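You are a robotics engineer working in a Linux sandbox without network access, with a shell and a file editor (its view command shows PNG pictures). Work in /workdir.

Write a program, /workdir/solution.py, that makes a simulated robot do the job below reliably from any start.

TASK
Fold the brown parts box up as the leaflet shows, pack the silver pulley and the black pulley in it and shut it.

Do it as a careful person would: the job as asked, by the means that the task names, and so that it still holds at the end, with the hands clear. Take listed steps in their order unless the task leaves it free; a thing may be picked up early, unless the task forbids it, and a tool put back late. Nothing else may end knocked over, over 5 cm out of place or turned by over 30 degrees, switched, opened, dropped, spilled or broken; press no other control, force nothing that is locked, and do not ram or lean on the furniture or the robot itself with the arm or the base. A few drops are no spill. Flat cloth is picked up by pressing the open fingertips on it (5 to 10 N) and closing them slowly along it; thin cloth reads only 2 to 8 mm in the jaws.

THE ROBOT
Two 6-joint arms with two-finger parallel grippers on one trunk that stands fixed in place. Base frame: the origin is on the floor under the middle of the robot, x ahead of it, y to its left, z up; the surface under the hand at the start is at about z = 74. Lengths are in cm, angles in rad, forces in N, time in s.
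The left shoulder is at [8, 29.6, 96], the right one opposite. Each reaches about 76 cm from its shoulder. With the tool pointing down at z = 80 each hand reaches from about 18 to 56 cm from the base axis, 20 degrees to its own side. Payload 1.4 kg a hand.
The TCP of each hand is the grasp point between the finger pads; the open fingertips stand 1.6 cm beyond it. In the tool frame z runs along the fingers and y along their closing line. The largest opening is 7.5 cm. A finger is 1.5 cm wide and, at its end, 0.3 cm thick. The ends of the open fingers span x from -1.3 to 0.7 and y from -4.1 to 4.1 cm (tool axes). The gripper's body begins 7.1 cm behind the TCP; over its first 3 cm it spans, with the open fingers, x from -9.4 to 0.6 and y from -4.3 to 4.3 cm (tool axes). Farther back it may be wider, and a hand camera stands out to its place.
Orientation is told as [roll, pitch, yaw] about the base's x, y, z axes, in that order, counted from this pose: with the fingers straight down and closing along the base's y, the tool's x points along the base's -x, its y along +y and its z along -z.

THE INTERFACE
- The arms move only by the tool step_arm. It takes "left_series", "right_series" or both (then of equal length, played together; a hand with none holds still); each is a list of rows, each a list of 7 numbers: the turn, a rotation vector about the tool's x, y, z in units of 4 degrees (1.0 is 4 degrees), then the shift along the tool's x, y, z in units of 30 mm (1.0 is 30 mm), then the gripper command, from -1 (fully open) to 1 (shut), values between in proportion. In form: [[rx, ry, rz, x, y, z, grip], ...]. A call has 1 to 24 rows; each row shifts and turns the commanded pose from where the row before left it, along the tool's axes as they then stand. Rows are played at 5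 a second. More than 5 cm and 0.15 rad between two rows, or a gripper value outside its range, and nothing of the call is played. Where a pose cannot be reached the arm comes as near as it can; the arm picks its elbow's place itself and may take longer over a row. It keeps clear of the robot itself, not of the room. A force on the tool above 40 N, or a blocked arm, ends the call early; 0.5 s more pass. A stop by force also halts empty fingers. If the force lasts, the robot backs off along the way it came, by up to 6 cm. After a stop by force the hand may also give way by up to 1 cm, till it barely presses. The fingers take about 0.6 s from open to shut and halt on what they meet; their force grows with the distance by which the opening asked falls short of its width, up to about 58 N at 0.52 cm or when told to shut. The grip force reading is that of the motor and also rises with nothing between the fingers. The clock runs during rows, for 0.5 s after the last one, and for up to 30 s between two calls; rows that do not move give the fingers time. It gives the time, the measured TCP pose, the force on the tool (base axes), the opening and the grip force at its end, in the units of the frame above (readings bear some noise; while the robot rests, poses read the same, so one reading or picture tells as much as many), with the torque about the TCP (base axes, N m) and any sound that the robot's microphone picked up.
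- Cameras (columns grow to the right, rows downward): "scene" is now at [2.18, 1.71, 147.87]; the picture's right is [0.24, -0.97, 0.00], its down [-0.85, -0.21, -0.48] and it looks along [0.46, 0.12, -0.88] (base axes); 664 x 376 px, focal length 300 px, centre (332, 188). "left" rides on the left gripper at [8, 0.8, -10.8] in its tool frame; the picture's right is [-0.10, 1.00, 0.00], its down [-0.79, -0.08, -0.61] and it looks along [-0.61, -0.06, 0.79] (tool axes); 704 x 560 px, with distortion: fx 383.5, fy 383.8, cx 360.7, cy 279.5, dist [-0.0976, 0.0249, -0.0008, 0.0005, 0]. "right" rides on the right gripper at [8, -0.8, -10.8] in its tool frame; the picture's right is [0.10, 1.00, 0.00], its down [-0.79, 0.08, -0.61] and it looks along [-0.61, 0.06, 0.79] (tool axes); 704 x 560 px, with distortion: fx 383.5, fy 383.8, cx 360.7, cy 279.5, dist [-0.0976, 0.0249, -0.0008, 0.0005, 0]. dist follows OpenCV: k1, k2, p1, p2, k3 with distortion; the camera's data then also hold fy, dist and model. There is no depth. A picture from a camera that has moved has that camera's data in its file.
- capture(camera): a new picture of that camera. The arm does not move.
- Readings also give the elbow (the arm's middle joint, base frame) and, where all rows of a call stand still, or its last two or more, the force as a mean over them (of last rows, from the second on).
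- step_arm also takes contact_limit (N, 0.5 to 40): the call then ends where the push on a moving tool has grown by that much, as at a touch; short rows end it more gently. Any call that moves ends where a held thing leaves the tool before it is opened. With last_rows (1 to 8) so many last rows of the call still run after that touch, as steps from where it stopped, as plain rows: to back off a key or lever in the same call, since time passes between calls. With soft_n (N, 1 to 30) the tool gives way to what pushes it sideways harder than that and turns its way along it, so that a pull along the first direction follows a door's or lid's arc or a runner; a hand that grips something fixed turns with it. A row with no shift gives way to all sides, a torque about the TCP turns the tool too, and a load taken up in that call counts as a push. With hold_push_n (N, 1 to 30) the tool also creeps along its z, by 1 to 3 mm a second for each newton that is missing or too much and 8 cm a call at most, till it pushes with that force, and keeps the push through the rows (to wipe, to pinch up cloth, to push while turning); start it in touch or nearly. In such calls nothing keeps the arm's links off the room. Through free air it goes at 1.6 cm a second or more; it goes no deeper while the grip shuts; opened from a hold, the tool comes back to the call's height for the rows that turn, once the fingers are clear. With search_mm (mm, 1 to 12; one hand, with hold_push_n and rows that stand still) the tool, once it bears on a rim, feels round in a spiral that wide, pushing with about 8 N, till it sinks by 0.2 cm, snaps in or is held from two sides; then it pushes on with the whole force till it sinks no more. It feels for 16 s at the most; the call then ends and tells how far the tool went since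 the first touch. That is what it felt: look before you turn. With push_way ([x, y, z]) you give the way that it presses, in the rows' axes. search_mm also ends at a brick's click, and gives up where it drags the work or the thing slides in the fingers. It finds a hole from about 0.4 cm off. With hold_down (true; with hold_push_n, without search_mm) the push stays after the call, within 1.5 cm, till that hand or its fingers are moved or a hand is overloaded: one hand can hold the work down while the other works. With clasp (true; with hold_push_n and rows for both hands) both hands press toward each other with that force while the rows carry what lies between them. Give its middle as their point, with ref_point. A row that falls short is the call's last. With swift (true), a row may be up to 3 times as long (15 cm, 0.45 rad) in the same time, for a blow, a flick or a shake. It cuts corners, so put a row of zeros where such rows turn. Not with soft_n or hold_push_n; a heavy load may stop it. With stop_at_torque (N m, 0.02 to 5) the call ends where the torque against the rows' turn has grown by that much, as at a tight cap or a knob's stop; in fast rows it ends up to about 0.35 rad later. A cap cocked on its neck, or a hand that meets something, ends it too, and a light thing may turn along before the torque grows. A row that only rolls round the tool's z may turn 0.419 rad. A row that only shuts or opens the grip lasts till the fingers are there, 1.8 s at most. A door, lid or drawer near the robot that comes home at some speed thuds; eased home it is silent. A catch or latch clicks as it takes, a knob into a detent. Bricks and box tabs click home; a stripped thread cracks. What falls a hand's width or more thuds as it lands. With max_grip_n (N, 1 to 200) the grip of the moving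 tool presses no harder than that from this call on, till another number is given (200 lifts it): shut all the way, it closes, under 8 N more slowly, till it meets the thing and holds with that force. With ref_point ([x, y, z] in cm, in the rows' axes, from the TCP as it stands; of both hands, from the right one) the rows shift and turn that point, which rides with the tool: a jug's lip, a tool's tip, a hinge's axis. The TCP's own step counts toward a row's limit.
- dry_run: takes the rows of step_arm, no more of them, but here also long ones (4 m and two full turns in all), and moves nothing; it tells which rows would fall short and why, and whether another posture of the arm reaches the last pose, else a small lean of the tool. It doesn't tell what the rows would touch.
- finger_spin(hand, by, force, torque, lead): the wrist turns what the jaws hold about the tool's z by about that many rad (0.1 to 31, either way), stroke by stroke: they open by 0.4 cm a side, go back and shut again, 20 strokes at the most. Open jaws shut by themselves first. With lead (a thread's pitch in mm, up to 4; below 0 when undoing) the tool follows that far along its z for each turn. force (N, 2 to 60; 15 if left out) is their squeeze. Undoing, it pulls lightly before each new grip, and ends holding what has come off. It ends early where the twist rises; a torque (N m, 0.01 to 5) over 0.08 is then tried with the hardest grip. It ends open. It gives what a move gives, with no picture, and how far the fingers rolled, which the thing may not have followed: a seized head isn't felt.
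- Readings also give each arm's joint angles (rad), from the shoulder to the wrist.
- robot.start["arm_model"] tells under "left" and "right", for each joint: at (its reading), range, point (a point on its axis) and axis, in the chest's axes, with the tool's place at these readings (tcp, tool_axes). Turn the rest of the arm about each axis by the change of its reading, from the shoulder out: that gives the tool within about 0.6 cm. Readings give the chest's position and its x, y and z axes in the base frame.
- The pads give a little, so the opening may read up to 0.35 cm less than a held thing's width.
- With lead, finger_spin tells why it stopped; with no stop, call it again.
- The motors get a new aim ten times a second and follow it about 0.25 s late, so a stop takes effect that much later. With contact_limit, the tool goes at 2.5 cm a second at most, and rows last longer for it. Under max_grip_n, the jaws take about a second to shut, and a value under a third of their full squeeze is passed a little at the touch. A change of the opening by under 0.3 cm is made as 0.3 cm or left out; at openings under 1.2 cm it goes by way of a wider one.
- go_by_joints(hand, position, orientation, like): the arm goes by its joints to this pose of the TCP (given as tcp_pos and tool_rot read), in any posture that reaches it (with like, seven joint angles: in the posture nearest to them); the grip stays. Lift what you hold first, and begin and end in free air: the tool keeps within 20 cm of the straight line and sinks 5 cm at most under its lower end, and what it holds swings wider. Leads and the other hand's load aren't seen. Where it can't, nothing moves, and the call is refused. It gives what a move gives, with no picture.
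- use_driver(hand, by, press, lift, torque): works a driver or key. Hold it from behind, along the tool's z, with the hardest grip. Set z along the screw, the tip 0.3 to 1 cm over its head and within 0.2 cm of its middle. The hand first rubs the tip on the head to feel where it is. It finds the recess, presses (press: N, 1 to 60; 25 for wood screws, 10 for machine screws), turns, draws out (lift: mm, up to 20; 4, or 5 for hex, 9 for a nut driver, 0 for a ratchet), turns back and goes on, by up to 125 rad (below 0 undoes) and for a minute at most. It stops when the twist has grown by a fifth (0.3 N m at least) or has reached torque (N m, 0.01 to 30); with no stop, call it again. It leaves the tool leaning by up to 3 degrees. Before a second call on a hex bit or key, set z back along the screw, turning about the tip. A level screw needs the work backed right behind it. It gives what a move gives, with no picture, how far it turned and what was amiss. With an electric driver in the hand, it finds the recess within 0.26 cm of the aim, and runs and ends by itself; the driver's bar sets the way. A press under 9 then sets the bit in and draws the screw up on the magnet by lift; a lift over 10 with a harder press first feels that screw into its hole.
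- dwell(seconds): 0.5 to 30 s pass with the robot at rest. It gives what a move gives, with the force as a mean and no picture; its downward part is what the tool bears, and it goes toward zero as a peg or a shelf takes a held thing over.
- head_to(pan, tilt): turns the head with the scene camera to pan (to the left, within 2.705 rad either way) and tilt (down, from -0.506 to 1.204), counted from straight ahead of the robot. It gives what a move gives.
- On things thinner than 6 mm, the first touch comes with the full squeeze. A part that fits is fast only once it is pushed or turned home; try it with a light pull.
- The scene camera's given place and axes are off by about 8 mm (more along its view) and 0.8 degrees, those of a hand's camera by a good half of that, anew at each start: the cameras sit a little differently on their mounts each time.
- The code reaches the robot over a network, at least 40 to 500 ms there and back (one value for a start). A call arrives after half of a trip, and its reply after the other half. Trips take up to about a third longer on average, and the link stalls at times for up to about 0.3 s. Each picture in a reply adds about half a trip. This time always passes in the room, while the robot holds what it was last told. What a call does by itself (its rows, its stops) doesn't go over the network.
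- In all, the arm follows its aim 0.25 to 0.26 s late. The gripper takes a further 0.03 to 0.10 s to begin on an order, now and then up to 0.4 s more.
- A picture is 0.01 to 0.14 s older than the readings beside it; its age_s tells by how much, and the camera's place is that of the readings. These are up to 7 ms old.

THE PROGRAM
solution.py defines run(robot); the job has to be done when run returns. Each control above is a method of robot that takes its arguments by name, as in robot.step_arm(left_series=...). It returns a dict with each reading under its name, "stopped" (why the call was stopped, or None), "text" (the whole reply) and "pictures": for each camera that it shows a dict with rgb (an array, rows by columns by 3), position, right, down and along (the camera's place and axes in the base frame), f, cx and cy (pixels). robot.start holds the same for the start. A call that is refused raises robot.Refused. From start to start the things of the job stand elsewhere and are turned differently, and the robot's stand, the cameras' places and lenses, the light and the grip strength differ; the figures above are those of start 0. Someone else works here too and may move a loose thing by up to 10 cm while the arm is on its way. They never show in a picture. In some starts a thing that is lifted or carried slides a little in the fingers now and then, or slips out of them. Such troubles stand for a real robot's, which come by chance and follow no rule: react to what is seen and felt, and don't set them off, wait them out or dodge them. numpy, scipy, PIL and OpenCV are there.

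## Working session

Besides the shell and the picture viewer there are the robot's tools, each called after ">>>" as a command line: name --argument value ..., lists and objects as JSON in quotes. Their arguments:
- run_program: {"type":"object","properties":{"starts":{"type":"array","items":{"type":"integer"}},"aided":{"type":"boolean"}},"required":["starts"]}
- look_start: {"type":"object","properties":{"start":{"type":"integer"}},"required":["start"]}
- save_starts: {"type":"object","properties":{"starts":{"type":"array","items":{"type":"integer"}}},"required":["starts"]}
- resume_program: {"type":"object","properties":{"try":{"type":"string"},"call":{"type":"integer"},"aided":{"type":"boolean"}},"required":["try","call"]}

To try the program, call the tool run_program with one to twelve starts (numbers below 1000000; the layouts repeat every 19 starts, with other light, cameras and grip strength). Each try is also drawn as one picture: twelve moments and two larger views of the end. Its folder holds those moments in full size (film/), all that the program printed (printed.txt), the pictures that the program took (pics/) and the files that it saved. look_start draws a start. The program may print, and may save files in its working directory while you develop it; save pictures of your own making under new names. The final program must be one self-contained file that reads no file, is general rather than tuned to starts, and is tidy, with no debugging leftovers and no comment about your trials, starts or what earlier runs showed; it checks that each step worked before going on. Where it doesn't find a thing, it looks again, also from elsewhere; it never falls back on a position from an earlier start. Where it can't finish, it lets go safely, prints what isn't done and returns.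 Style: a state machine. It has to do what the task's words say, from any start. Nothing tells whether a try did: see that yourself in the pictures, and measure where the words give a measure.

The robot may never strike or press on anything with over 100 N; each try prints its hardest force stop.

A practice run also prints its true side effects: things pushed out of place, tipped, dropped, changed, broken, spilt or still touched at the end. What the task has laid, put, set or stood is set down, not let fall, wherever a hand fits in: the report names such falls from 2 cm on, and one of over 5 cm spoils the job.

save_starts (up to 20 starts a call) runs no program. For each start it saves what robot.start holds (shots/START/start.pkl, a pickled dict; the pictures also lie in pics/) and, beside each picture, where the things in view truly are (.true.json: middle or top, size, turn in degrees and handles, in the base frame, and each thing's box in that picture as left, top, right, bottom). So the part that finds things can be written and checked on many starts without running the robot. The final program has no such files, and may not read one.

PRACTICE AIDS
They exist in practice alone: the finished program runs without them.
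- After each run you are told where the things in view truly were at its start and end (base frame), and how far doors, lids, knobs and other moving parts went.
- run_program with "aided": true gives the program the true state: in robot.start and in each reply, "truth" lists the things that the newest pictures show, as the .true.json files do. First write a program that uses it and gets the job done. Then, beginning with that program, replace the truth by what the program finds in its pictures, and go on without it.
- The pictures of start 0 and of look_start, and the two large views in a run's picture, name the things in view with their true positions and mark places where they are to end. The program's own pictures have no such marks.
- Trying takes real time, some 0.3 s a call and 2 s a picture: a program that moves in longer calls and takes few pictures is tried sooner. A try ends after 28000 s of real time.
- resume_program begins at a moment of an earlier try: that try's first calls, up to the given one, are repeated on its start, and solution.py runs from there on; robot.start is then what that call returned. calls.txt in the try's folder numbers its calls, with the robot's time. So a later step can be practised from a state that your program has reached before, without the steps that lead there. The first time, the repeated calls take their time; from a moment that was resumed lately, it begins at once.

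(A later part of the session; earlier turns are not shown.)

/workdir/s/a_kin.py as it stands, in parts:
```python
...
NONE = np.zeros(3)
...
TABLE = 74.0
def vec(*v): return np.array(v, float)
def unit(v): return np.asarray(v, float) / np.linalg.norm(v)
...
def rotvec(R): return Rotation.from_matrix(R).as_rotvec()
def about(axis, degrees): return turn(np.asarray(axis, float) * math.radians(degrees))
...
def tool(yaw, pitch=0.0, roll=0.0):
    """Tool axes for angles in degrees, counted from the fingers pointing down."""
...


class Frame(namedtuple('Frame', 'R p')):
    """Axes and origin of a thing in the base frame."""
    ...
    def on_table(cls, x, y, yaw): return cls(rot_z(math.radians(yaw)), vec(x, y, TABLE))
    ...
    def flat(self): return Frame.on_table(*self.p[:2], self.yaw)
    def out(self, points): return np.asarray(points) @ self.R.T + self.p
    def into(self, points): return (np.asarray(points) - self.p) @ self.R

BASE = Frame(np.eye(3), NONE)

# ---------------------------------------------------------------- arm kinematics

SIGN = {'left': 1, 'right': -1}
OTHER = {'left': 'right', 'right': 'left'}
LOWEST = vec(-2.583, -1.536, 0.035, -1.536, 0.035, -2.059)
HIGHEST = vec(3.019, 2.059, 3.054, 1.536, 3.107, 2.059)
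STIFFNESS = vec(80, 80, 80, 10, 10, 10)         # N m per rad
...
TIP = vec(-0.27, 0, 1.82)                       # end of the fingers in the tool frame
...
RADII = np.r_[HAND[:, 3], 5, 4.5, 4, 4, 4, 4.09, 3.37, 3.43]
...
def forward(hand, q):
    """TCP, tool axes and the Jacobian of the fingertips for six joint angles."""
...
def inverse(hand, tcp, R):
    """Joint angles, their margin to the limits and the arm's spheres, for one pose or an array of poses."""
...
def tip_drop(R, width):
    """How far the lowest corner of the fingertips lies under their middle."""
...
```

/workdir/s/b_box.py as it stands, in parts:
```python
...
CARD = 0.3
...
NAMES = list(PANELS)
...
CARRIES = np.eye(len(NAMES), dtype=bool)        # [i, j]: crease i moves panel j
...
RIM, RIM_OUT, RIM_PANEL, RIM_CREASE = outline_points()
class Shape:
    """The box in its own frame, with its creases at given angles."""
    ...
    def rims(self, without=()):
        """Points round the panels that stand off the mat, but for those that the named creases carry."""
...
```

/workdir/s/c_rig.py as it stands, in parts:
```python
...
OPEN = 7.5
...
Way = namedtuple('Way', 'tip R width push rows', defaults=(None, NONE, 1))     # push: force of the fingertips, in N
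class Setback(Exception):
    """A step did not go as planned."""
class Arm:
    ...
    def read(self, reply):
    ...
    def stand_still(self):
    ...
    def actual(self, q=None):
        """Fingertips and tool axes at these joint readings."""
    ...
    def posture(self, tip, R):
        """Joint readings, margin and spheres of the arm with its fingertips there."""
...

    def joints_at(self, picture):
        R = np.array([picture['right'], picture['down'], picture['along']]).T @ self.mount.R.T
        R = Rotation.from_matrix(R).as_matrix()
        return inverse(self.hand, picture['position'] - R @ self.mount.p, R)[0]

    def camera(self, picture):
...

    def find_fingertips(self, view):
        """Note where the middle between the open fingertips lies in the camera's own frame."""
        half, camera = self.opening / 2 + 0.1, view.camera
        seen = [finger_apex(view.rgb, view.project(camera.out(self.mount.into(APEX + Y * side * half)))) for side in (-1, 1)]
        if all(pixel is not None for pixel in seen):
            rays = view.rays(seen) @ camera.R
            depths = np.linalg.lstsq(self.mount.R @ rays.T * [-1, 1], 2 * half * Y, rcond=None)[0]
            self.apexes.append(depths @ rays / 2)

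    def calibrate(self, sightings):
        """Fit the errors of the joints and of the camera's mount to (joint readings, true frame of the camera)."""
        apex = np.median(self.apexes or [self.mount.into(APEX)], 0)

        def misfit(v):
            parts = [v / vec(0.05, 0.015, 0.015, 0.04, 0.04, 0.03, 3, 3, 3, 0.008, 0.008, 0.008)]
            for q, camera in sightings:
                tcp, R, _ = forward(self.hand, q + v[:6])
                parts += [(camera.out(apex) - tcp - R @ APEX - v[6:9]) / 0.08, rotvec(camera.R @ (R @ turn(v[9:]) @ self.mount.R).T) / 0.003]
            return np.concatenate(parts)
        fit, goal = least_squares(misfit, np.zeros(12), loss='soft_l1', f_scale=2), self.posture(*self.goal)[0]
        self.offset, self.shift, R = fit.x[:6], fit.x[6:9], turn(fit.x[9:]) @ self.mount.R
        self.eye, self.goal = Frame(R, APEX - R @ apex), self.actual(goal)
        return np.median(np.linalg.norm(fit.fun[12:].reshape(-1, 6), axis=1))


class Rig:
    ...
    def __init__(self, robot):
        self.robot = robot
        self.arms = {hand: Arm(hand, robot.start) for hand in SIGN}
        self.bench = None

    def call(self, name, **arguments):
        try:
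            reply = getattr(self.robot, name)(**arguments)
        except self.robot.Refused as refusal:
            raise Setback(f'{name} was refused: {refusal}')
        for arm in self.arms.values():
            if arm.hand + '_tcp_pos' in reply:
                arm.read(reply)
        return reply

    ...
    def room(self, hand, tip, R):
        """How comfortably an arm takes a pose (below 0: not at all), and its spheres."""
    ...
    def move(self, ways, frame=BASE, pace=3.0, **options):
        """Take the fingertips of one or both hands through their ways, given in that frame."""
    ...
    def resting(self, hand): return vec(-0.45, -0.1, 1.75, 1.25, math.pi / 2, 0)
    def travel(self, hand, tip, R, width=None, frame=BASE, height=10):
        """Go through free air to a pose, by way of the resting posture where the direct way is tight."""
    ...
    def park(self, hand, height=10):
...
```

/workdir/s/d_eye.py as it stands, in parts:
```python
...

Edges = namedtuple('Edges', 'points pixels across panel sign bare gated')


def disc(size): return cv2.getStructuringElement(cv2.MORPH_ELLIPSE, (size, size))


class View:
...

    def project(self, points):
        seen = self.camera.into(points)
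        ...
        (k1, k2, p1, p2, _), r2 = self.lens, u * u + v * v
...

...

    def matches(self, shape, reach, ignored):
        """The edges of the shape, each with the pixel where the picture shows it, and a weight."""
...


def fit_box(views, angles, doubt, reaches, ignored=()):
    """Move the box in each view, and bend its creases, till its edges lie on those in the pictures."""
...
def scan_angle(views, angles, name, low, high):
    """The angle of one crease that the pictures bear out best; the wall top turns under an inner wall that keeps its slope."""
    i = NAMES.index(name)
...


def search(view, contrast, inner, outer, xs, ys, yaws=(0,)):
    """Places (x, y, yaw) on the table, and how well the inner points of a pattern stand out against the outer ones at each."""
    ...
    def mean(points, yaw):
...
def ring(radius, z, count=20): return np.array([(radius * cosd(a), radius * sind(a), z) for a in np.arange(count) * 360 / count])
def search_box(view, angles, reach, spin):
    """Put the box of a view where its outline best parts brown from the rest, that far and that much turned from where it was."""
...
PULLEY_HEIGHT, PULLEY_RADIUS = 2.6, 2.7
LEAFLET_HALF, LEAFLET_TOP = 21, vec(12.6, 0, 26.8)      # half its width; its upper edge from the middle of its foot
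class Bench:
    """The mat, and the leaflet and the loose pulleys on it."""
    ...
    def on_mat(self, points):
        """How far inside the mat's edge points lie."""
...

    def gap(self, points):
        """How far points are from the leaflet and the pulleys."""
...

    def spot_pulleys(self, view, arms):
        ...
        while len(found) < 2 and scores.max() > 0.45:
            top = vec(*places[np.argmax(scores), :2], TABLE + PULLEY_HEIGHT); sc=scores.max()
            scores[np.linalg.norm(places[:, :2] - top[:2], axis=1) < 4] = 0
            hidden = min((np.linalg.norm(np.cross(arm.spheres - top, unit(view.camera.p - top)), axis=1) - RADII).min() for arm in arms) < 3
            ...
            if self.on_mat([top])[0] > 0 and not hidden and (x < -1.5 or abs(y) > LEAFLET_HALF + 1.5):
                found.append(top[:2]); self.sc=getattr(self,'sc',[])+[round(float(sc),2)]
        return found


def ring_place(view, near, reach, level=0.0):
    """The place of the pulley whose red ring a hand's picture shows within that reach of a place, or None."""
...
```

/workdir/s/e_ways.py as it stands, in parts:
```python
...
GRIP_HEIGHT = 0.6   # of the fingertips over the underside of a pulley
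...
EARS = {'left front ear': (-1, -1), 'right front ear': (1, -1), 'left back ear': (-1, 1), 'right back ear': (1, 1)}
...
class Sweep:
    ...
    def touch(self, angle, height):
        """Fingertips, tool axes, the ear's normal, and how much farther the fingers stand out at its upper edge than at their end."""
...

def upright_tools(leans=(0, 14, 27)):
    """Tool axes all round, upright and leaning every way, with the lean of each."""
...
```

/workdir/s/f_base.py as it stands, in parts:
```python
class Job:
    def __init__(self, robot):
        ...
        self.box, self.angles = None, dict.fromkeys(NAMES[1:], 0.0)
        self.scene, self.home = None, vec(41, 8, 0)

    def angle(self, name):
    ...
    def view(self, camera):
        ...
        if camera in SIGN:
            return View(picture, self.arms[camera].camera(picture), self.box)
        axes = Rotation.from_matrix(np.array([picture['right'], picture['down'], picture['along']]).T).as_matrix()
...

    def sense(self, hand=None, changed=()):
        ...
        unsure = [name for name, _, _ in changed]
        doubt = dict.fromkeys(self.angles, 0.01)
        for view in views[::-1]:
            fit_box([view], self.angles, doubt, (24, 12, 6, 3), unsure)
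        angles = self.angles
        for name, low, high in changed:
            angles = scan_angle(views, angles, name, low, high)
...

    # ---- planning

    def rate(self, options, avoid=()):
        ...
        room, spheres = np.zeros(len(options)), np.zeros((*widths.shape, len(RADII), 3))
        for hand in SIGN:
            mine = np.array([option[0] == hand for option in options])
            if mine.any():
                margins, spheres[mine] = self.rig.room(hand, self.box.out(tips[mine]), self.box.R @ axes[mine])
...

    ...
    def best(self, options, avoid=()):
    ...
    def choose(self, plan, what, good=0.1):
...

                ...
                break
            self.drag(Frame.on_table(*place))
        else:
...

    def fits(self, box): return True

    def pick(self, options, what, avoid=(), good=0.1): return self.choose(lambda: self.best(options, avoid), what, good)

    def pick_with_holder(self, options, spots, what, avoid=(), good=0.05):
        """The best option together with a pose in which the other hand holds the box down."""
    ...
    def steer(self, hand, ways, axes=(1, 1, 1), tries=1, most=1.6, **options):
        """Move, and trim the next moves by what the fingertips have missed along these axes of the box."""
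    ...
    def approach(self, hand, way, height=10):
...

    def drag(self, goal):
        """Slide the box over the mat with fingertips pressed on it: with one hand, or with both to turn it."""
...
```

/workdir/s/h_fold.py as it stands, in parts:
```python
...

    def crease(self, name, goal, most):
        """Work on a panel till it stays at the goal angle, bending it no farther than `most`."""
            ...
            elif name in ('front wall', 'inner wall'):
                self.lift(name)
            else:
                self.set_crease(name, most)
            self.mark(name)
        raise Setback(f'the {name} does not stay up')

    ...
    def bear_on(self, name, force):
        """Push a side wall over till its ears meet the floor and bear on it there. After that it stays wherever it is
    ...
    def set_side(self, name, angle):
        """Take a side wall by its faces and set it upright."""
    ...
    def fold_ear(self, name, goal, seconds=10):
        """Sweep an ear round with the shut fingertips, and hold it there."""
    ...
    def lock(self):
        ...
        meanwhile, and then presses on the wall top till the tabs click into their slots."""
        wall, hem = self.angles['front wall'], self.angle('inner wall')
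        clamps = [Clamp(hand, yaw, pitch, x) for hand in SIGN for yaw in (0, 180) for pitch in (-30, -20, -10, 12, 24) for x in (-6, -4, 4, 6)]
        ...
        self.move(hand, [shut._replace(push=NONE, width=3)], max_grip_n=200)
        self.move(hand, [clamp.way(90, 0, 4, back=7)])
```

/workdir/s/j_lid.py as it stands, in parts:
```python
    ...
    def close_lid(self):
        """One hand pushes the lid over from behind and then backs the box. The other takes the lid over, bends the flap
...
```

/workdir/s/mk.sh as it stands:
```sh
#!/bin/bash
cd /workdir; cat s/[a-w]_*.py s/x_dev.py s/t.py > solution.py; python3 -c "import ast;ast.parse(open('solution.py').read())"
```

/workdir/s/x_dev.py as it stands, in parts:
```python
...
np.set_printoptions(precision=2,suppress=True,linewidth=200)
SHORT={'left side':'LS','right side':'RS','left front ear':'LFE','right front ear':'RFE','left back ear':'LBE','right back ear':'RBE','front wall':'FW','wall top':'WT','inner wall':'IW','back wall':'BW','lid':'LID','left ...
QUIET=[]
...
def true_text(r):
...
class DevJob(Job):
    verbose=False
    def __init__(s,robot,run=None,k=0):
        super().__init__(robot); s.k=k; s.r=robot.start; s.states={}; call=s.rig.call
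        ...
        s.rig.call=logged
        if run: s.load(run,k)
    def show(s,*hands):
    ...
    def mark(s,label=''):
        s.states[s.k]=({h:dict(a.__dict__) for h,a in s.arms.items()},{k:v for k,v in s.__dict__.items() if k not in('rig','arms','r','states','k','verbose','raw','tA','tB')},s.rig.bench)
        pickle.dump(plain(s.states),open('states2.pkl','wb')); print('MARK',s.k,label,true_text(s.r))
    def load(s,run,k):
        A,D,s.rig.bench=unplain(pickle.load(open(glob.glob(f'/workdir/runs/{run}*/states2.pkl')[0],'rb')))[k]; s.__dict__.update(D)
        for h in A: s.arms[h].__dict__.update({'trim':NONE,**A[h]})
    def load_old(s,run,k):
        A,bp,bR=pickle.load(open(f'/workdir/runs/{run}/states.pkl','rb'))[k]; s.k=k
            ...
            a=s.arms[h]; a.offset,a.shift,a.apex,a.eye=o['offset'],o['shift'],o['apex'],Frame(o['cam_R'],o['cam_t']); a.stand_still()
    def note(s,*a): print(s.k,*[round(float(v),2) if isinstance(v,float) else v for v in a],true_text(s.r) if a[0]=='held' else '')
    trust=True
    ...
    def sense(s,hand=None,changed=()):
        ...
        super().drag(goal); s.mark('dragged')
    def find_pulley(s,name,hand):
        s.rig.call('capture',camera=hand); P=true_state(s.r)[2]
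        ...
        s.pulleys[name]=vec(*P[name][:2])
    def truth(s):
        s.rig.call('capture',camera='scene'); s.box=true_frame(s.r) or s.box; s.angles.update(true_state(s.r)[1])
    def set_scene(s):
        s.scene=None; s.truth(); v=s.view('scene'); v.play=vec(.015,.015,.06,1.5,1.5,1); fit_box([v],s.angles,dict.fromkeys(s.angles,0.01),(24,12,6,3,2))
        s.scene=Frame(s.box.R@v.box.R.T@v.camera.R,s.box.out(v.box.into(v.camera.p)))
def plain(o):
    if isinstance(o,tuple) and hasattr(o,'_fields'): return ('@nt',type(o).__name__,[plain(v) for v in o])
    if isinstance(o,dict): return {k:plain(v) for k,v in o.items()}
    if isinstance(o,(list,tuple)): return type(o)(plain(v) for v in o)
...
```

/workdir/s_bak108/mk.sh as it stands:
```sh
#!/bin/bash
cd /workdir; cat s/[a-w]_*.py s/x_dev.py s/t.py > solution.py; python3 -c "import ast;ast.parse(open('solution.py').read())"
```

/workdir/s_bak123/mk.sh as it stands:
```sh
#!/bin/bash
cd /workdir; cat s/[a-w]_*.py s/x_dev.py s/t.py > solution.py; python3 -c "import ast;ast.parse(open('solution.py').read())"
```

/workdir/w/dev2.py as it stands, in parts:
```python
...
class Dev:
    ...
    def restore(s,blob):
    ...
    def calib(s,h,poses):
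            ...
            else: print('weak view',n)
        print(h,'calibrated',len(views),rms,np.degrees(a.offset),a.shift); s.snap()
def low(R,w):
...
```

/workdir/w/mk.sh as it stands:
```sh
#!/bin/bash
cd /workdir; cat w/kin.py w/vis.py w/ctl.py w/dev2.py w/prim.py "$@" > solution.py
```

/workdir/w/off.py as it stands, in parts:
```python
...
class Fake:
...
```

```bash
cd /workdir; python3 - <<'E'
s=open('s/d_eye.py').read()
s=s.replace("found.append(top[:2]); self.sc=getattr(self,'sc',[])+[round(float(sc),2)]","found.append(top[:2])").replace("; sc=scores.max()\n","\n")
a=s.index("    def gap(self, points):"); b=s.index("def ring_place")
s=s[:a]+'''    def leaflet_gap(self, points):
        x, y, z = np.moveaxis(self.leaflet.into(points), -1, 0)
        return np.max([(z * LEAFLET_TOP[0] - x * LEAFLET_TOP[2]) / np.linalg.norm(LEAFLET_TOP), np.abs(y) - LEAFLET_HALF, z - LEAFLET_TOP[2]], 0)

    def gap(self, points):
        """How far points are from the leaflet and the loose pulleys."""
        return np.min([self.leaflet_gap(points)] + [np.maximum(np.linalg.norm(points[..., :2] - place, axis=-1) - PULLEY_RADIUS, points[..., 2] - TABLE - PULLEY_HEIGHT)
                                                    for place in self.pulleys], 0)

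    def spot_pulleys(self, view, arms):
        """The two best round things in a scene picture that are neither mat nor card, nor part of an arm or the leaflet."""
        dark = view.rgb[..., 0] < 0.45 * view.level
        contrast = cv2.GaussianBlur((~view.mat & (~view.card | dark | (view.red > 0.35))).astype('f4'), (0, 0), 0.7)
        places, scores = search(view, contrast, np.r_[ring(0.8, 2.4, 6), ring(2, 2.4)], ring(4.2, 1.6), np.arange(16, 80, 0.5), np.arange(-50, 50, 0.5))
        found = []
        while len(found) < 2 and scores.max() > 0.4:
            top = vec(*places[np.argmax(scores), :2], TABLE + PULLEY_HEIGHT)
            scores[np.linalg.norm(places[:, :2] - top[:2], axis=1) < 4] = 0
            sight = top + np.outer(np.arange(60), unit(view.camera.p - top))
            hidden = min(self.leaflet_gap(sight).min(), *((cdist(sight, arm.spheres) - RADII).min() for arm in arms)) < 2.5
            if self.on_mat([top])[0] > 0 and not hidden:
                found.append(top[:2])
        return found


'''+s[b:]
s=s.replace("""def disc(size):""","""FIXED = dict.fromkeys(NAMES[1:], 0.01)      # doubt about the creases in a fit that only places the box


def disc(size):""").replace("'points pixels across panel sign bare gated')\n\n\nFIXED","'points pixels across panel sign bare gated')\nFIXED")
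s=s.replace("""    def project(self, points):""","""    def camera_for(self, box):
        \"\"\"Where the camera has to be if that is the true place of the box.\"\"\"
        return Frame(box.R @ self.box.R.T @ self.camera.R, box.out(self.box.into(self.camera.p)))

    def project(self, points):""")
s=s.replace("""    def matches(self, shape""","""    def fit(self, angles, ignored=()):
        \"\"\"How well the picture bears out the box as a whole.\"\"\"
        agreement, panels = self.agreement(Shape(angles))
        agreement = agreement[~CARRIES[[NAMES.index(name) for name in ignored]].any(0)[panels]]
        return agreement.sum() / max(len(agreement), 60)

    def matches(self, shape""")
open('s/d_eye.py','w').write(s)

s=open('s/c_rig.py').read()
s=s.replace("        self.bench = None\n","        self.bench, self.clicks = None, 0\n")
s=s.replace("""        for arm in self.arms.values():
            if arm.hand + '_tcp_pos' in reply:""","""        self.clicks += reply['text'].count('click')
        for arm in self.arms.values():
            if arm.hand + '_tcp_pos' in reply:""")
a=s.index("    def joints_at"); b=s.index("    def find_fingertips")
s=s[:a]+'''    def camera(self):
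        tip, R = self.actual()
        return Frame(R @ self.eye.R, tip + R @ (self.eye.p - TIP))

'''+s[b:]
s+='''
    def rest(self):
        """Park both arms, the outer one first."""
        for hand in sorted(SIGN, key=lambda hand: -SIGN[hand] * self.arms[hand].reading[0][1]):
            self.park(hand)
'''
open('s/c_rig.py','w').write(s)

s=open('s/f_base.py').read()
s=s.replace("self.arms[camera].camera(picture)","self.arms[camera].camera()")
s=s.replace("self.scene, self.home = None, vec(41, 8, 0)","self.scene, self.home, self.load = None, None, None")
a=s.index("        doubt = dict.fromkeys(self.angles, 0.01)"); b=s.index("        angles = self.angles\n")
s=s[:a]+'''        for view in views:
            fit_box([view], self.angles, FIXED, (24, 12, 6, 3), unsure)
        if views[-1].fit(self.angles, unsure) < 0.3:
            self.look_for_box(views[-1], unsure)
'''+s[b:]
s=s.replace("""    # ---- planning
""","""    def look_for_box(self, view, unsure=()):
        \"\"\"Search a scene picture for the box; it is a setback if it lies elsewhere than it was thought to.\"\"\"
        thought, fit = view.box, view.fit(self.angles, unsure)
        search_box(view, self.angles, 13, 36)
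        fit_box([view], self.angles, FIXED, (24, 12, 6, 3), unsure)
        self.note('search', fit, view.fit(self.angles, unsure), view.box.p, view.box.yaw)
        if view.fit(self.angles, unsure) < fit + 0.15:
            view.box = thought
        elif apart(view.box, self.box) > 2:
            self.box = view.box.flat()
            raise Setback('the box has moved')

    # ---- planning
""")
s=s.replace("""    def fits(self, box): return True
""","""    def fits(self, box):
        \"\"\"Whether the box would lie on the mat there, clear of the other things.\"\"\"
        points = box.out(Shape(self.angles).points()[::6] * [1, 1, 0])
        return self.rig.bench.on_mat(points).min() > -0.5 and self.rig.bench.gap(points).min() > 1.2
""")
s=s.replace("self.drag(Frame.on_table(*place))","self.slide_to(Frame.on_table(*place))")
s=s.replace("""    def drag(self, goal):""","""    def slide_to(self, goal):
        for _ in range(5):
            if apart(self.box, goal) < 1.3:
                break
            self.drag(goal)

    def drag(self, goal):""")
s=s.replace("""        for hand in SIGN:
            self.rig.park(hand)
        for hand, keys in plans.items():""","""        self.rig.rest()
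        for hand, keys in plans.items():""")
open('s/f_base.py','w').write(s)

s=open('s/a_kin.py').read()
s=s.replace("""BASE = Frame(np.eye(3), NONE)
""","""BASE = Frame(np.eye(3), NONE)


def apart(a, b):
    \"\"\"How far two places on the table differ; four degrees count as a centimetre.\"\"\"
    return math.hypot(*(a.p - b.p)[:2], (a.yaw - b.yaw) / 4)

""")
open('s/a_kin.py','w').write(s)

s=open('s/h_fold.py').read()
s=s.replace("""                self.lift(name)
            else:""","""                self.lift(name)
            elif 'side' in name:
                self.bear_on(name, 22)
            else:""").replace("def crease(self, name, goal, most):","def crease(self, name, goal, most=None):")
s=s.replace("""        self.move(hand, [clamp.way(90, 0, 4, back=7)])
""","""        self.move(hand, [clamp.way(90, 0, 4, back=7)])
        self.angles.update(dict.fromkeys(('front wall', 'wall top', 'inner wall', 'left front ear', 'right front ear'), 90))
        self.rig.park(presser)
        self.sense(hand, [] if self.rig.clicks >= clicks + 2 else [('front wall', 10, 100), ('inner wall', 20, 100), ('wall top', 20, 100)])
""").replace("wall, hem = self.angles['front wall'], self.angle('inner wall')","wall, hem, clicks = self.angles['front wall'], self.angle('inner wall'), self.rig.clicks")
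open('s/h_fold.py','w').write(s)
E
cat > s/g_ready.py <<'E'
    # ---- getting ready

    def survey(self):
        """Find the blank and what stands round it with the scene camera."""
        self.rig.rest()
        for pan, tilt in ((0.1, 1.02), (0.45, 0.95), (-0.3, 0.95)):
            self.rig.call('head_to', pan=pan, tilt=tilt)
            self.scene, self.box = None, Frame.on_table(42, 15, 0)
            view = self.view('scene')
            search_box(view, self.angles, 22, 60)
            fit_box([view], self.angles, FIXED, (24, 12, 6, 3))
            if view.fit(self.angles) > 0.45:
                self.box, self.rig.bench = view.box.flat(), Bench(view)
                return self.spot_pulleys(view)
        raise Setback('the blank is not in sight')

    def viewpoints(self, hand, height, count=8):
        """Poses in which a hand's camera sees much of the blank, with the joints as different as may be."""
        arm, random = self.arms[hand], np.random.default_rng(0)
        tips = random.uniform((27, -15, TABLE + height), (56, 40, TABLE + height + 5), (2500, 3))
        axes = np.array([tool(*angles) for angles in random.uniform((-120, -30, -28), (120, 20, 28), (len(tips), 3))])
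        seen = arm.mount.into(np.einsum('nji,nkj->nki', axes, self.box.out(RIM[RIM_CREASE == 0][::4]) - tips[:, None]) + TIP)
        u, v = np.moveaxis(np.abs(seen[..., :2] / np.maximum(seen[..., 2:], 0.1) + [0, 0.3]), -1, 0)
        merit = np.sum((u < 0.8) * (v < 0.36) * np.minimum(1, 25 / np.linalg.norm(seen, axis=-1)), 1) * (self.rig.room(hand, tips, axes)[0] > 0.2)
        good = np.argsort(-merit)[:max(20, np.sum(merit > 0.55 * merit.max()))]
        joints, chosen = arm.posture(tips[good], axes[good])[0] * [2, 2, 2, 1, 1, 0.7], [0]
        while len(chosen) < count:
            chosen.append(np.argmax(cdist(joints, joints[chosen]).min(1)))
        return [(tips[i], axes[i]) for i in good[chosen]]

    def calibrate(self, hand, height):
        """Learn from a hand's pictures of the blank where its camera and fingertips truly are."""
        arm, sightings = self.arms[hand], []
        first = not arm.offset.any()
        for tip, R in self.viewpoints(hand, height):
            self.rig.travel(hand, tip, R, OPEN)
            view = self.view(hand)
            arm.find_fingertips(view)
            view.play = vec(0.08, 0.08, 0.1, 3, 3, 2)
            if first:
                search_box(view, self.angles, 6, 9)
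            fit_box([view], self.angles, FIXED, (40, 24, 24, 12, 6, 3, 2))
            self.note('sighting', hand, view.fit(self.angles), self.box.into(view.box.p), np.degrees(rotvec(view.box.R @ self.box.R.T)))
            if view.fit(self.angles) > 0.45:
                sightings.append((arm.q, view.camera_for(self.box)))
                if first:
                    arm.calibrate(sightings)
        self.rig.park(hand)
        before = self.box
        self.sense()
        if apart(self.box, before) > 0.7 or len(sightings) < 4:
            arm.forget(first)
            raise Setback(f'the {hand} hand has not seen the blank well')
        self.box = before
        self.note('calibrated', hand, arm.calibrate(sightings), np.degrees(arm.offset), arm.shift, len(arm.apexes), np.std(arm.apexes, 0))

    def calibrate_scene(self):
        view = self.view('scene')
        view.play = vec(0.015, 0.015, 0.06, 1.5, 1.5, 1)
        fit_box([view], self.angles, FIXED, (24, 12, 6, 3, 2))
        self.scene = view.camera_for(self.box)

    def choose_home(self):
        """The place on the mat where the blank suits both hands best."""
        places = [vec(x, 8, yaw) for x in np.arange(32, 46, 0.5) for yaw in range(-12, 13, 3)]
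        self.home = min(places, key=lambda p: abs(p[0] - 42) + abs(p[2]) / 5 + 100 * (not self.fits(Frame.on_table(*p))))

    # ---- the pulleys

    def spot_pulleys(self, view=None):
        """Note where the loose pulleys lie, and return the places of those that are in the box."""
        if view is None:
            self.rig.rest()
        places = self.rig.bench.spot_pulleys(view or self.view('scene'), self.arms.values())
        self.note('pulleys', places)
        if len(places) < 2:
            raise Setback('a pulley is not in sight')
        inside = [(np.abs(self.box.into(vec(*place, TABLE))[:2]) < (8, 7)).all() and self.angles['front wall'] > 80 for place in places]
        self.rig.bench.pulleys = [place for place, packed in zip(places, inside) if not packed]
        return [place for place, packed in zip(places, inside) if packed]

    def grasp_at(self, place, upright):
        """The best hand and tool axes for a pulley at a place, and their worth."""
        grasps = [(hand, tool(yaw, pitch)) for hand in SIGN for yaw in range(-180, 180, 15) for pitch in ((0, -10, 10) if upright else (0, -15, -28, -40, 15, 28))]
        options = [(hand, [Way(self.box.into(vec(*place, TABLE) + grip_offset(R) + Z * dz), self.box.R.T @ R, OPEN) for dz in (0, 8)], 0.15 * abs(R[2, 0]))
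                   for hand, R in grasps]
        worth, i = self.best(options, self.box.into(self.surroundings(place)))
        return *grasps[i], worth

    def surroundings(self, place):
        """Points on the box and on the other loose pulley."""
        others = [vec(*other, TABLE) + ring(PULLEY_RADIUS, z) for other in self.rig.bench.pulleys if np.linalg.norm(other - place) > 3 for z in (1, PULLEY_HEIGHT)]
        return np.concatenate([self.box.out(Shape(self.angles).rims())] + others)

    def take(self, place, upright):
        """Pick up the pulley that lies near a place by its rim."""
        bench = self.rig.bench
        bench.pulleys = [other for other in bench.pulleys if other is not place]
        hand, R, worth = self.grasp_at(place, upright)
        self.note('grasp', hand, place, R[:, 0], float(worth))
        if worth == -np.inf:
            raise Setback('the hands do not reach a pulley')
        arm = self.arms[hand]
        self.rig.park(OTHER[hand])

        def way(lift, width=None, rows=1): return Way(self.box.into(vec(*place, TABLE) + grip_offset(R) + Z * lift), self.box.R.T @ R, width, rows=rows)
        self.approach(hand, way(8, OPEN))
        for reach, lift in ((3, 3.2), (1.5, 0)):
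            place = ring_place(self.view(hand), place, reach)
            self.note('ring', place)
            if place is None:
                raise Setback('the pulley has moved')
            self.steer(hand, [way(lift, rows=5)], tries=2, max_grip_n=200)
        self.move(hand, [way(0, 0.0, 6), way(0, 0.0, 3)], max_grip_n=45)
        self.load = hand
        self.move(hand, [way(1.5, rows=3)])
        self.note('gripped', arm.opening, arm.squeeze)
        self.check_load()

    def check_load(self):
        if not 4.4 < self.arms[self.load].opening < 5.7:
            raise Setback('the pulley is not in the fingers')

    def put(self, spots, over):
        """Carry the pulley, that high over the mat, to the best of some spots and set it down there."""
        hand, arm = self.load, self.arms[self.load]
        (tip, R), wide = arm.goal, arm.opening + 1.4
        height, options = TABLE + over + grip_offset(R)[2], []
        for spot, spin in product(spots, range(-120, 121, 15)):
            end = spot + grip_offset(about(Z, spin) @ R)
            track = [(vec(*(tip + t * (end - tip))[:2], height), t) for t in np.linspace(0, 1, 5)] + [(end + Z * 8, 1), (end, 1)]
            options.append((hand, [Way(self.box.into(p), self.box.R.T @ about(Z, t * spin) @ R, wide) for p, t in track], 0.0002 * abs(spin)))
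        worth, i = self.best(options, Shape(self.angles).rims())
        self.note('put', float(worth), options[i][1][-1].tip)
        if worth == -np.inf:
            raise Setback('the hand does not reach a place for the pulley')
        *track, above, down = [way._replace(width=None) for way in options[i][1]]
        self.steer(hand, [track[0]._replace(rows=4)])
        self.steer(hand, [way._replace(rows=3) for way in track[1:]], tries=2)
        self.check_load()
        self.set_down(down, wide)

    def set_down(self, way, wide):
        hand, arm = self.load, self.arms[self.load]
        self.steer(hand, [way._replace(tip=way.tip + Z * 0.8, rows=5)])
        self.move(hand, [way._replace(push=-Z * 6, rows=5), way._replace(push=-Z * 2, rows=3)])
        arm.width, self.load = arm.opening, None
        self.move(hand, [way._replace(width=wide, rows=4), way._replace(tip=way.tip + Z * 8, rows=6)], max_grip_n=200)

    def in_the_way(self, place): return place[1] > -23 or self.grasp_at(place, True)[2] < 0.15

    def clear_away(self):
        """Put the pulleys where they are out of the way and easy to pick up."""
        bench = self.rig.bench
        for _ in range(5):
            self.spot_pulleys()
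            pending = [place for place in bench.pulleys if self.in_the_way(place)]
            if not pending:
                return
            self.take(min(pending, key=lambda place: place[1]), False)
            spots = np.array([(x, y, TABLE) for x in range(30, 50, 3) for y in (-26, -29)], float)
            self.put(spots[(bench.on_mat(spots) > 4) & (bench.gap(spots) > 7)], 4)
        raise Setback('the pulleys are still in the way')

    def pack(self):
        for _ in range(5):
            packed = self.spot_pulleys()
            if len(packed) == 2:
                return
            self.take(self.rig.bench.pulleys[0], True)
            spots = self.box.out([(x, 1.5, CARD) for x in (-3.7, 3.7)])
            self.put(sorted(spots, key=lambda spot: -min([np.linalg.norm(spot[:2] - place) for place in packed], default=0))[:2 - len(packed)], 5.3)
        raise Setback('the pulleys are not both in the box')

E
cat > s/k_states.py <<'E'
    # ---- the states

    def learn_hands(self):
        self.calibrate_scene()
        for hand in SIGN:
            self.calibrate(hand, 9)

    def centre(self):
        self.choose_home()
        self.note('home', self.home)
        self.slide_to(Frame.on_table(*self.home))
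        self.calibrate_scene()
        for hand in SIGN:
            self.calibrate(hand, 4)

    def raise_sides(self):
        for name in ('right side', 'left side'):
            self.crease(name, 70)

    def fold_ears(self):
        for name in EARS:
            self.repeat(lambda: self.fold_ear(name, 150), lambda: self.angles[name] > 78, f'the {name} does not stay in')
            self.mark(name)
        for name in ('left side', 'right side'):
            self.set_side(name, 93)

    def bend_hem(self):
        self.crease('inner wall', 33)
        self.repeat(self.crease_top, lambda: self.angle('inner wall') > 70, 'the wall top does not stay bent')

    def close_front(self):
        self.crease('front wall', 15)
        self.repeat(self.lock, lambda: self.angles['front wall'] > 82, 'the front wall does not lock')

    def fold_lid_panels(self):
        self.crease('flap', 48, 105)
        for name in ('left wing', 'right wing'):
            self.crease(name, 88, 165)

    def stand_back_wall(self):
        self.repeat(self.raise_back, lambda: self.angles['back wall'] + self.angles['lid'] > 18, 'the back wall does not stay up')

    def shut(self):
        self.close_lid()

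    def repeat(self, step, done, trouble):
        for _ in range(3):
            if not done():
                step()
        if not done():
            raise Setback(trouble)

    def withdraw(self):
        """Set down what is held, and draw both hands back from whatever they touch."""
        for hand, arm in self.arms.items():
            tip, R = arm.actual()
            if hand == self.load and arm.opening > 1:
                self.set_down(Way(self.box.into(vec(*tip[:2], TABLE + grip_offset(R)[2])), self.box.R.T @ R), OPEN)
            elif tip[2] < TABLE + 22:
                back = max([8 * Z] + [-length * R[:, 2] for length in (8, 5, 3)][::-1], key=lambda b: min(self.rig.room(hand, tip + b, R)[0], 0.05) - 0.001 * b @ R[:, 2])
                arm.trim, width = NONE, min(OPEN, arm.opening + 1.5 * (arm.opening > 0.2))
                self.rig.move({hand: [Way(tip, R, width, rows=5), Way(tip + back, R, rows=6)]}, max_grip_n=200)
        self.load = None
        self.rig.rest()

    def run(self, state='survey'):
        setbacks = 0
        while state:
            step, touches, after = STATES[state]
            try:
                if setbacks:
                    self.withdraw()
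                    if self.rig.bench:
                        self.sense(None, touches)
                step(self)
                state, setbacks = after, 0
                self.mark(f'> {state}')
            except Setback as setback:
                print(f'{state}: {setback}')
                setbacks += 1
                self.mark('setback')
                if setbacks > self.patience:
                    return


SIDES = [(name, 0, 100) for name in ('left side', 'right side')]
HEM = [('inner wall', 0, 100), ('wall top', 0, 100)]
LID = [('back wall', 0, 95), ('lid', -10, 95)]
# name: what is done, the creases that it may change (with their range), the next state
STATES = {
    'survey': (Job.survey, [], 'learn the hands'),
    'learn the hands': (Job.learn_hands, [], 'clear the pulleys away'),
    'clear the pulleys away': (Job.clear_away, [], 'centre the blank'),
    'centre the blank': (Job.centre, [], 'raise the sides'),
    'raise the sides': (Job.raise_sides, SIDES, 'fold the ears'),
    'fold the ears': (Job.fold_ears, SIDES + [(name, -50, 115) for name in EARS], 'bend the hem'),
    'bend the hem': (Job.bend_hem, HEM, 'close the front'),
    'close the front': (Job.close_front, [('front wall', 0, 100)] + HEM, 'fold the flap and wings'),
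    'fold the flap and wings': (Job.fold_lid_panels, [(name, 0, 115) for name in ('flap', 'left wing', 'right wing')], 'raise the back wall'),
    'raise the back wall': (Job.stand_back_wall, LID, 'pack the pulleys'),
    'pack the pulleys': (Job.pack, [], 'shut the lid'),
    'shut the lid': (Job.shut, LID, None),
}
E
python3 - <<'E'
s=open('/workdir/s/e_ways.py').read()
s=s.replace("""def upright_tools(""","""def grip_offset(R):
    \"\"\"Where the fingertips are from the middle of the underside of a pulley that they hold.\"\"\"
    return 0.9 * R[:, 2] * [1, 1, 0] + Z * (GRIP_HEIGHT + tip_drop(R, 0) / 2)


def upright_tools(""")
open('/workdir/s/e_ways.py','w').write(s)
s=open('/workdir/s/c_rig.py').read()
s=s.replace("""    def find_fingertips""","""    def forget(self, everything):
        if everything:
            self.offset, self.shift, self.eye = np.zeros(6), NONE, self.mount
            self.stand_still()

    def find_fingertips""")
open('/workdir/s/c_rig.py','w').write(s)
s=open('/workdir/s/x_dev.py').read()
s=s.replace("    verbose=False\n","    verbose=False; patience=2\n")
a=s.index("    def find_pulley"); b=s.index("    def truth(s)")
s=s[:a]+s[b:]
a=s.index("    def load_old"); b=s.index("    def note(s")
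s=s[:a]+s[b:]
s=s.replace("if run: s.load(run,k)","if run: s.restore(run,k)").replace("def load(s,run,k)","def restore(s,run,k)")
s=s.replace("def plain(o):\n","def plain(o):\n    if isinstance(o,Bench): return ('@nt','mkbench',[plain(o.__dict__)])\n")
s+="def mkbench(d):\n    b=Bench.__new__(Bench); b.__dict__.update(d); return b\n"
s=s.replace("print('MARK',s.k,label,true_text(s.r))","print('MARK',s.k,label,'t=%.0f'%s.r['clock'],true_text(s.r))")
s=s.replace("    def set_scene(s):","""    def calibrate(s,hand,height):
        super().calibrate(hand,height); s.note('  true box',s.tB and s.tB.into(s.box.p),s.tB and s.box.yaw-s.tB.yaw)
    def set_scene(s):""")
open('/workdir/s/x_dev.py','w').write(s)
E
cat > s/t.py <<'E'
def run(robot):
    j=DevJob(robot); STATES['centre the blank']=(Job.centre,[],None); j.run()
E
sh s/mk.sh; cat > w/e.py <<'E'
exec(open('/workdir/w/off.py').read())
j=DevJob(Fake()); d=pickle.load(open(f'runs/123_start7/survey.pkl','rb'))
j.rig.rest=lambda:0; j.rig.call=lambda *a,**k: dict(pictures=dict(scene=d['pic'])); j.r={**j.r,'pictures':dict(scene=d['pic'])}
for h in SIGN: j.arms[h].spheres=inverse(h,*forward(h,j.rig.resting(h))[:2])[2]
j.survey(); j.choose_home(); print(j.home)
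for box in ((41.4,28.2,-21),(31.8,11,36),(50,21,29),(42,8,0)):
  j.box=Frame.on_table(*box)
  for h in SIGN:
    t=time.time(); V=j.viewpoints(h,9); print(box,h,'%.1f'%(time.time()-t),np.ptp([j.arms[h].posture(*v)[0] for v in V],axis=0),np.mean([v[0] for v in V],0))
j.rig.bench.pulleys=[]
for p in ((63,-8),(64,-22),(57.5,-13.5),(21.5,-23),(25.5,-7),(27,-12),(27,-26),(28,-24.5),(49,1.6),(37.5,-2.6),(40,-32.5),(33,-26),(45,-26)):
    h,R,w=j.grasp_at(vec(*p),False); print(p,h,R[:,0],round(w,2),round(j.grasp_at(vec(*p),True)[2],2))
E
python3 w/e.py
```

```text
Traceback (most recent call last):
  File "/workdir/w/e.py", line 5, in <module>
    j.survey(); j.choose_home(); print(j.home)
    ~~~~~~~~^^
  File "<string>", line 1092, in survey
  File "<string>", line 1779, in view
  File "<string>", line 1743, in true_frame
KeyError: 'truth'
```

```bash
cd /workdir; sed -i "s/j.r={\*\*j.r,'pictures'/j.r={**j.r,'truth':d['truth'],'pictures'/" w/e.py; python3 w/e.py; wc -l solution.py; ls s
```

```text
0 pulleys [array([63. , -8.5]), array([ 42., -10.])] 
[42.  8.  0.]
(41.4, 28.2, -21) left 0.1 [1.67 1.41 1.68 0.94 1.14 3.38] [36.15 26.12 85.07]
(41.4, 28.2, -21) right 0.1 [1.04 1.09 1.56 0.8  0.85 2.56] [33.22  7.49 85.07]
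(31.8, 11, 36) left 0.1 [1.31 1.08 1.41 0.86 1.17 3.61] [34.97 15.44 85.73]
(31.8, 11, 36) right 0.1 [0.85 0.8  1.21 0.69 0.94 3.23] [35.75 -0.25 85.36]
(50, 21, 29) left 0.1 [1.5  1.53 1.76 0.74 1.   3.49] [38.18 23.6  84.8 ]
(50, 21, 29) right 0.1 [0.94 1.09 1.56 0.8  0.96 2.62] [37.04  2.61 85.22]
(42, 8, 0) left 0.1 [1.55 1.32 1.78 0.88 1.04 3.64] [35.92 18.39 85.74]
(42, 8, 0) right 0.1 [1.02 1.   1.46 0.91 1.14 3.23] [36.28  1.26 85.29]
(63, -8) right [-0.77  0.   -0.64] 0.12 -inf
(64, -22) right [-0.66  0.38 -0.64] 0.12 -inf
(57.5, -13.5) right [-0.76  0.44 -0.47] 0.15 0.11
(21.5, -23) right [-0.84  0.48  0.26] 0.18 0.19
(25.5, -7) left [-0.26  0.97  0.  ] 0.22 0.22
(27, -12) right [-0.5   0.87  0.  ] 0.22 0.22
(27, -26) right [0.26 0.97 0.  ] 0.22 0.22
(28, -24.5) right [-0.  1.  0.] 0.22 0.22
(49, 1.6) left [-0.25  0.93 -0.26] 0.18 0.19
(37.5, -2.6) left [0.87 0.5  0.  ] 0.22 0.22
(40, -32.5) right [0.26 0.97 0.  ] 0.22 0.22
(33, -26) right [0.26 0.97 0.  ] 0.22 0.22
(45, -26) right [0.26 0.97 0.  ] 0.22 0.22
1818 solution.py
a_kin.py
b_box.py
c_rig.py
d_eye.py
e_ways.py
f_base.py
g_ready.py
h_fold.py
j_lid.py
k_states.py
mk.sh
t.py
x_dev.py
```

```bash
cd /workdir; python3 - <<'E'
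s=open('s/g_ready.py').read()
s=s.replace("for dz in (0, 8)], 0.15 * abs(R[2, 0]))\n                   for hand, R in grasps]","for dz in (0, 8)],\n                    0.15 * abs(R[2, 0]) + 0.15 * (hand == 'left')) for hand, R in grasps]")
s=s.replace("""for y in (-26, -29)], float)
            self.put(spots[(bench.on_mat(spots) > 4) & (bench.gap(spots) > 7)], 4)""","""for y in ((-26, -29) if self.load == 'right' else (-3, -6, -9))], float)
            self.put(spots[(bench.on_mat(spots) > 4) & (bench.gap(spots) > 7) & (cdist(spots, self.box.out(RIM)).min(1) > 5)], 4)""")
open('s/g_ready.py','w').write(s)
E
sh s/mk.sh
```

```text
(no output)
```

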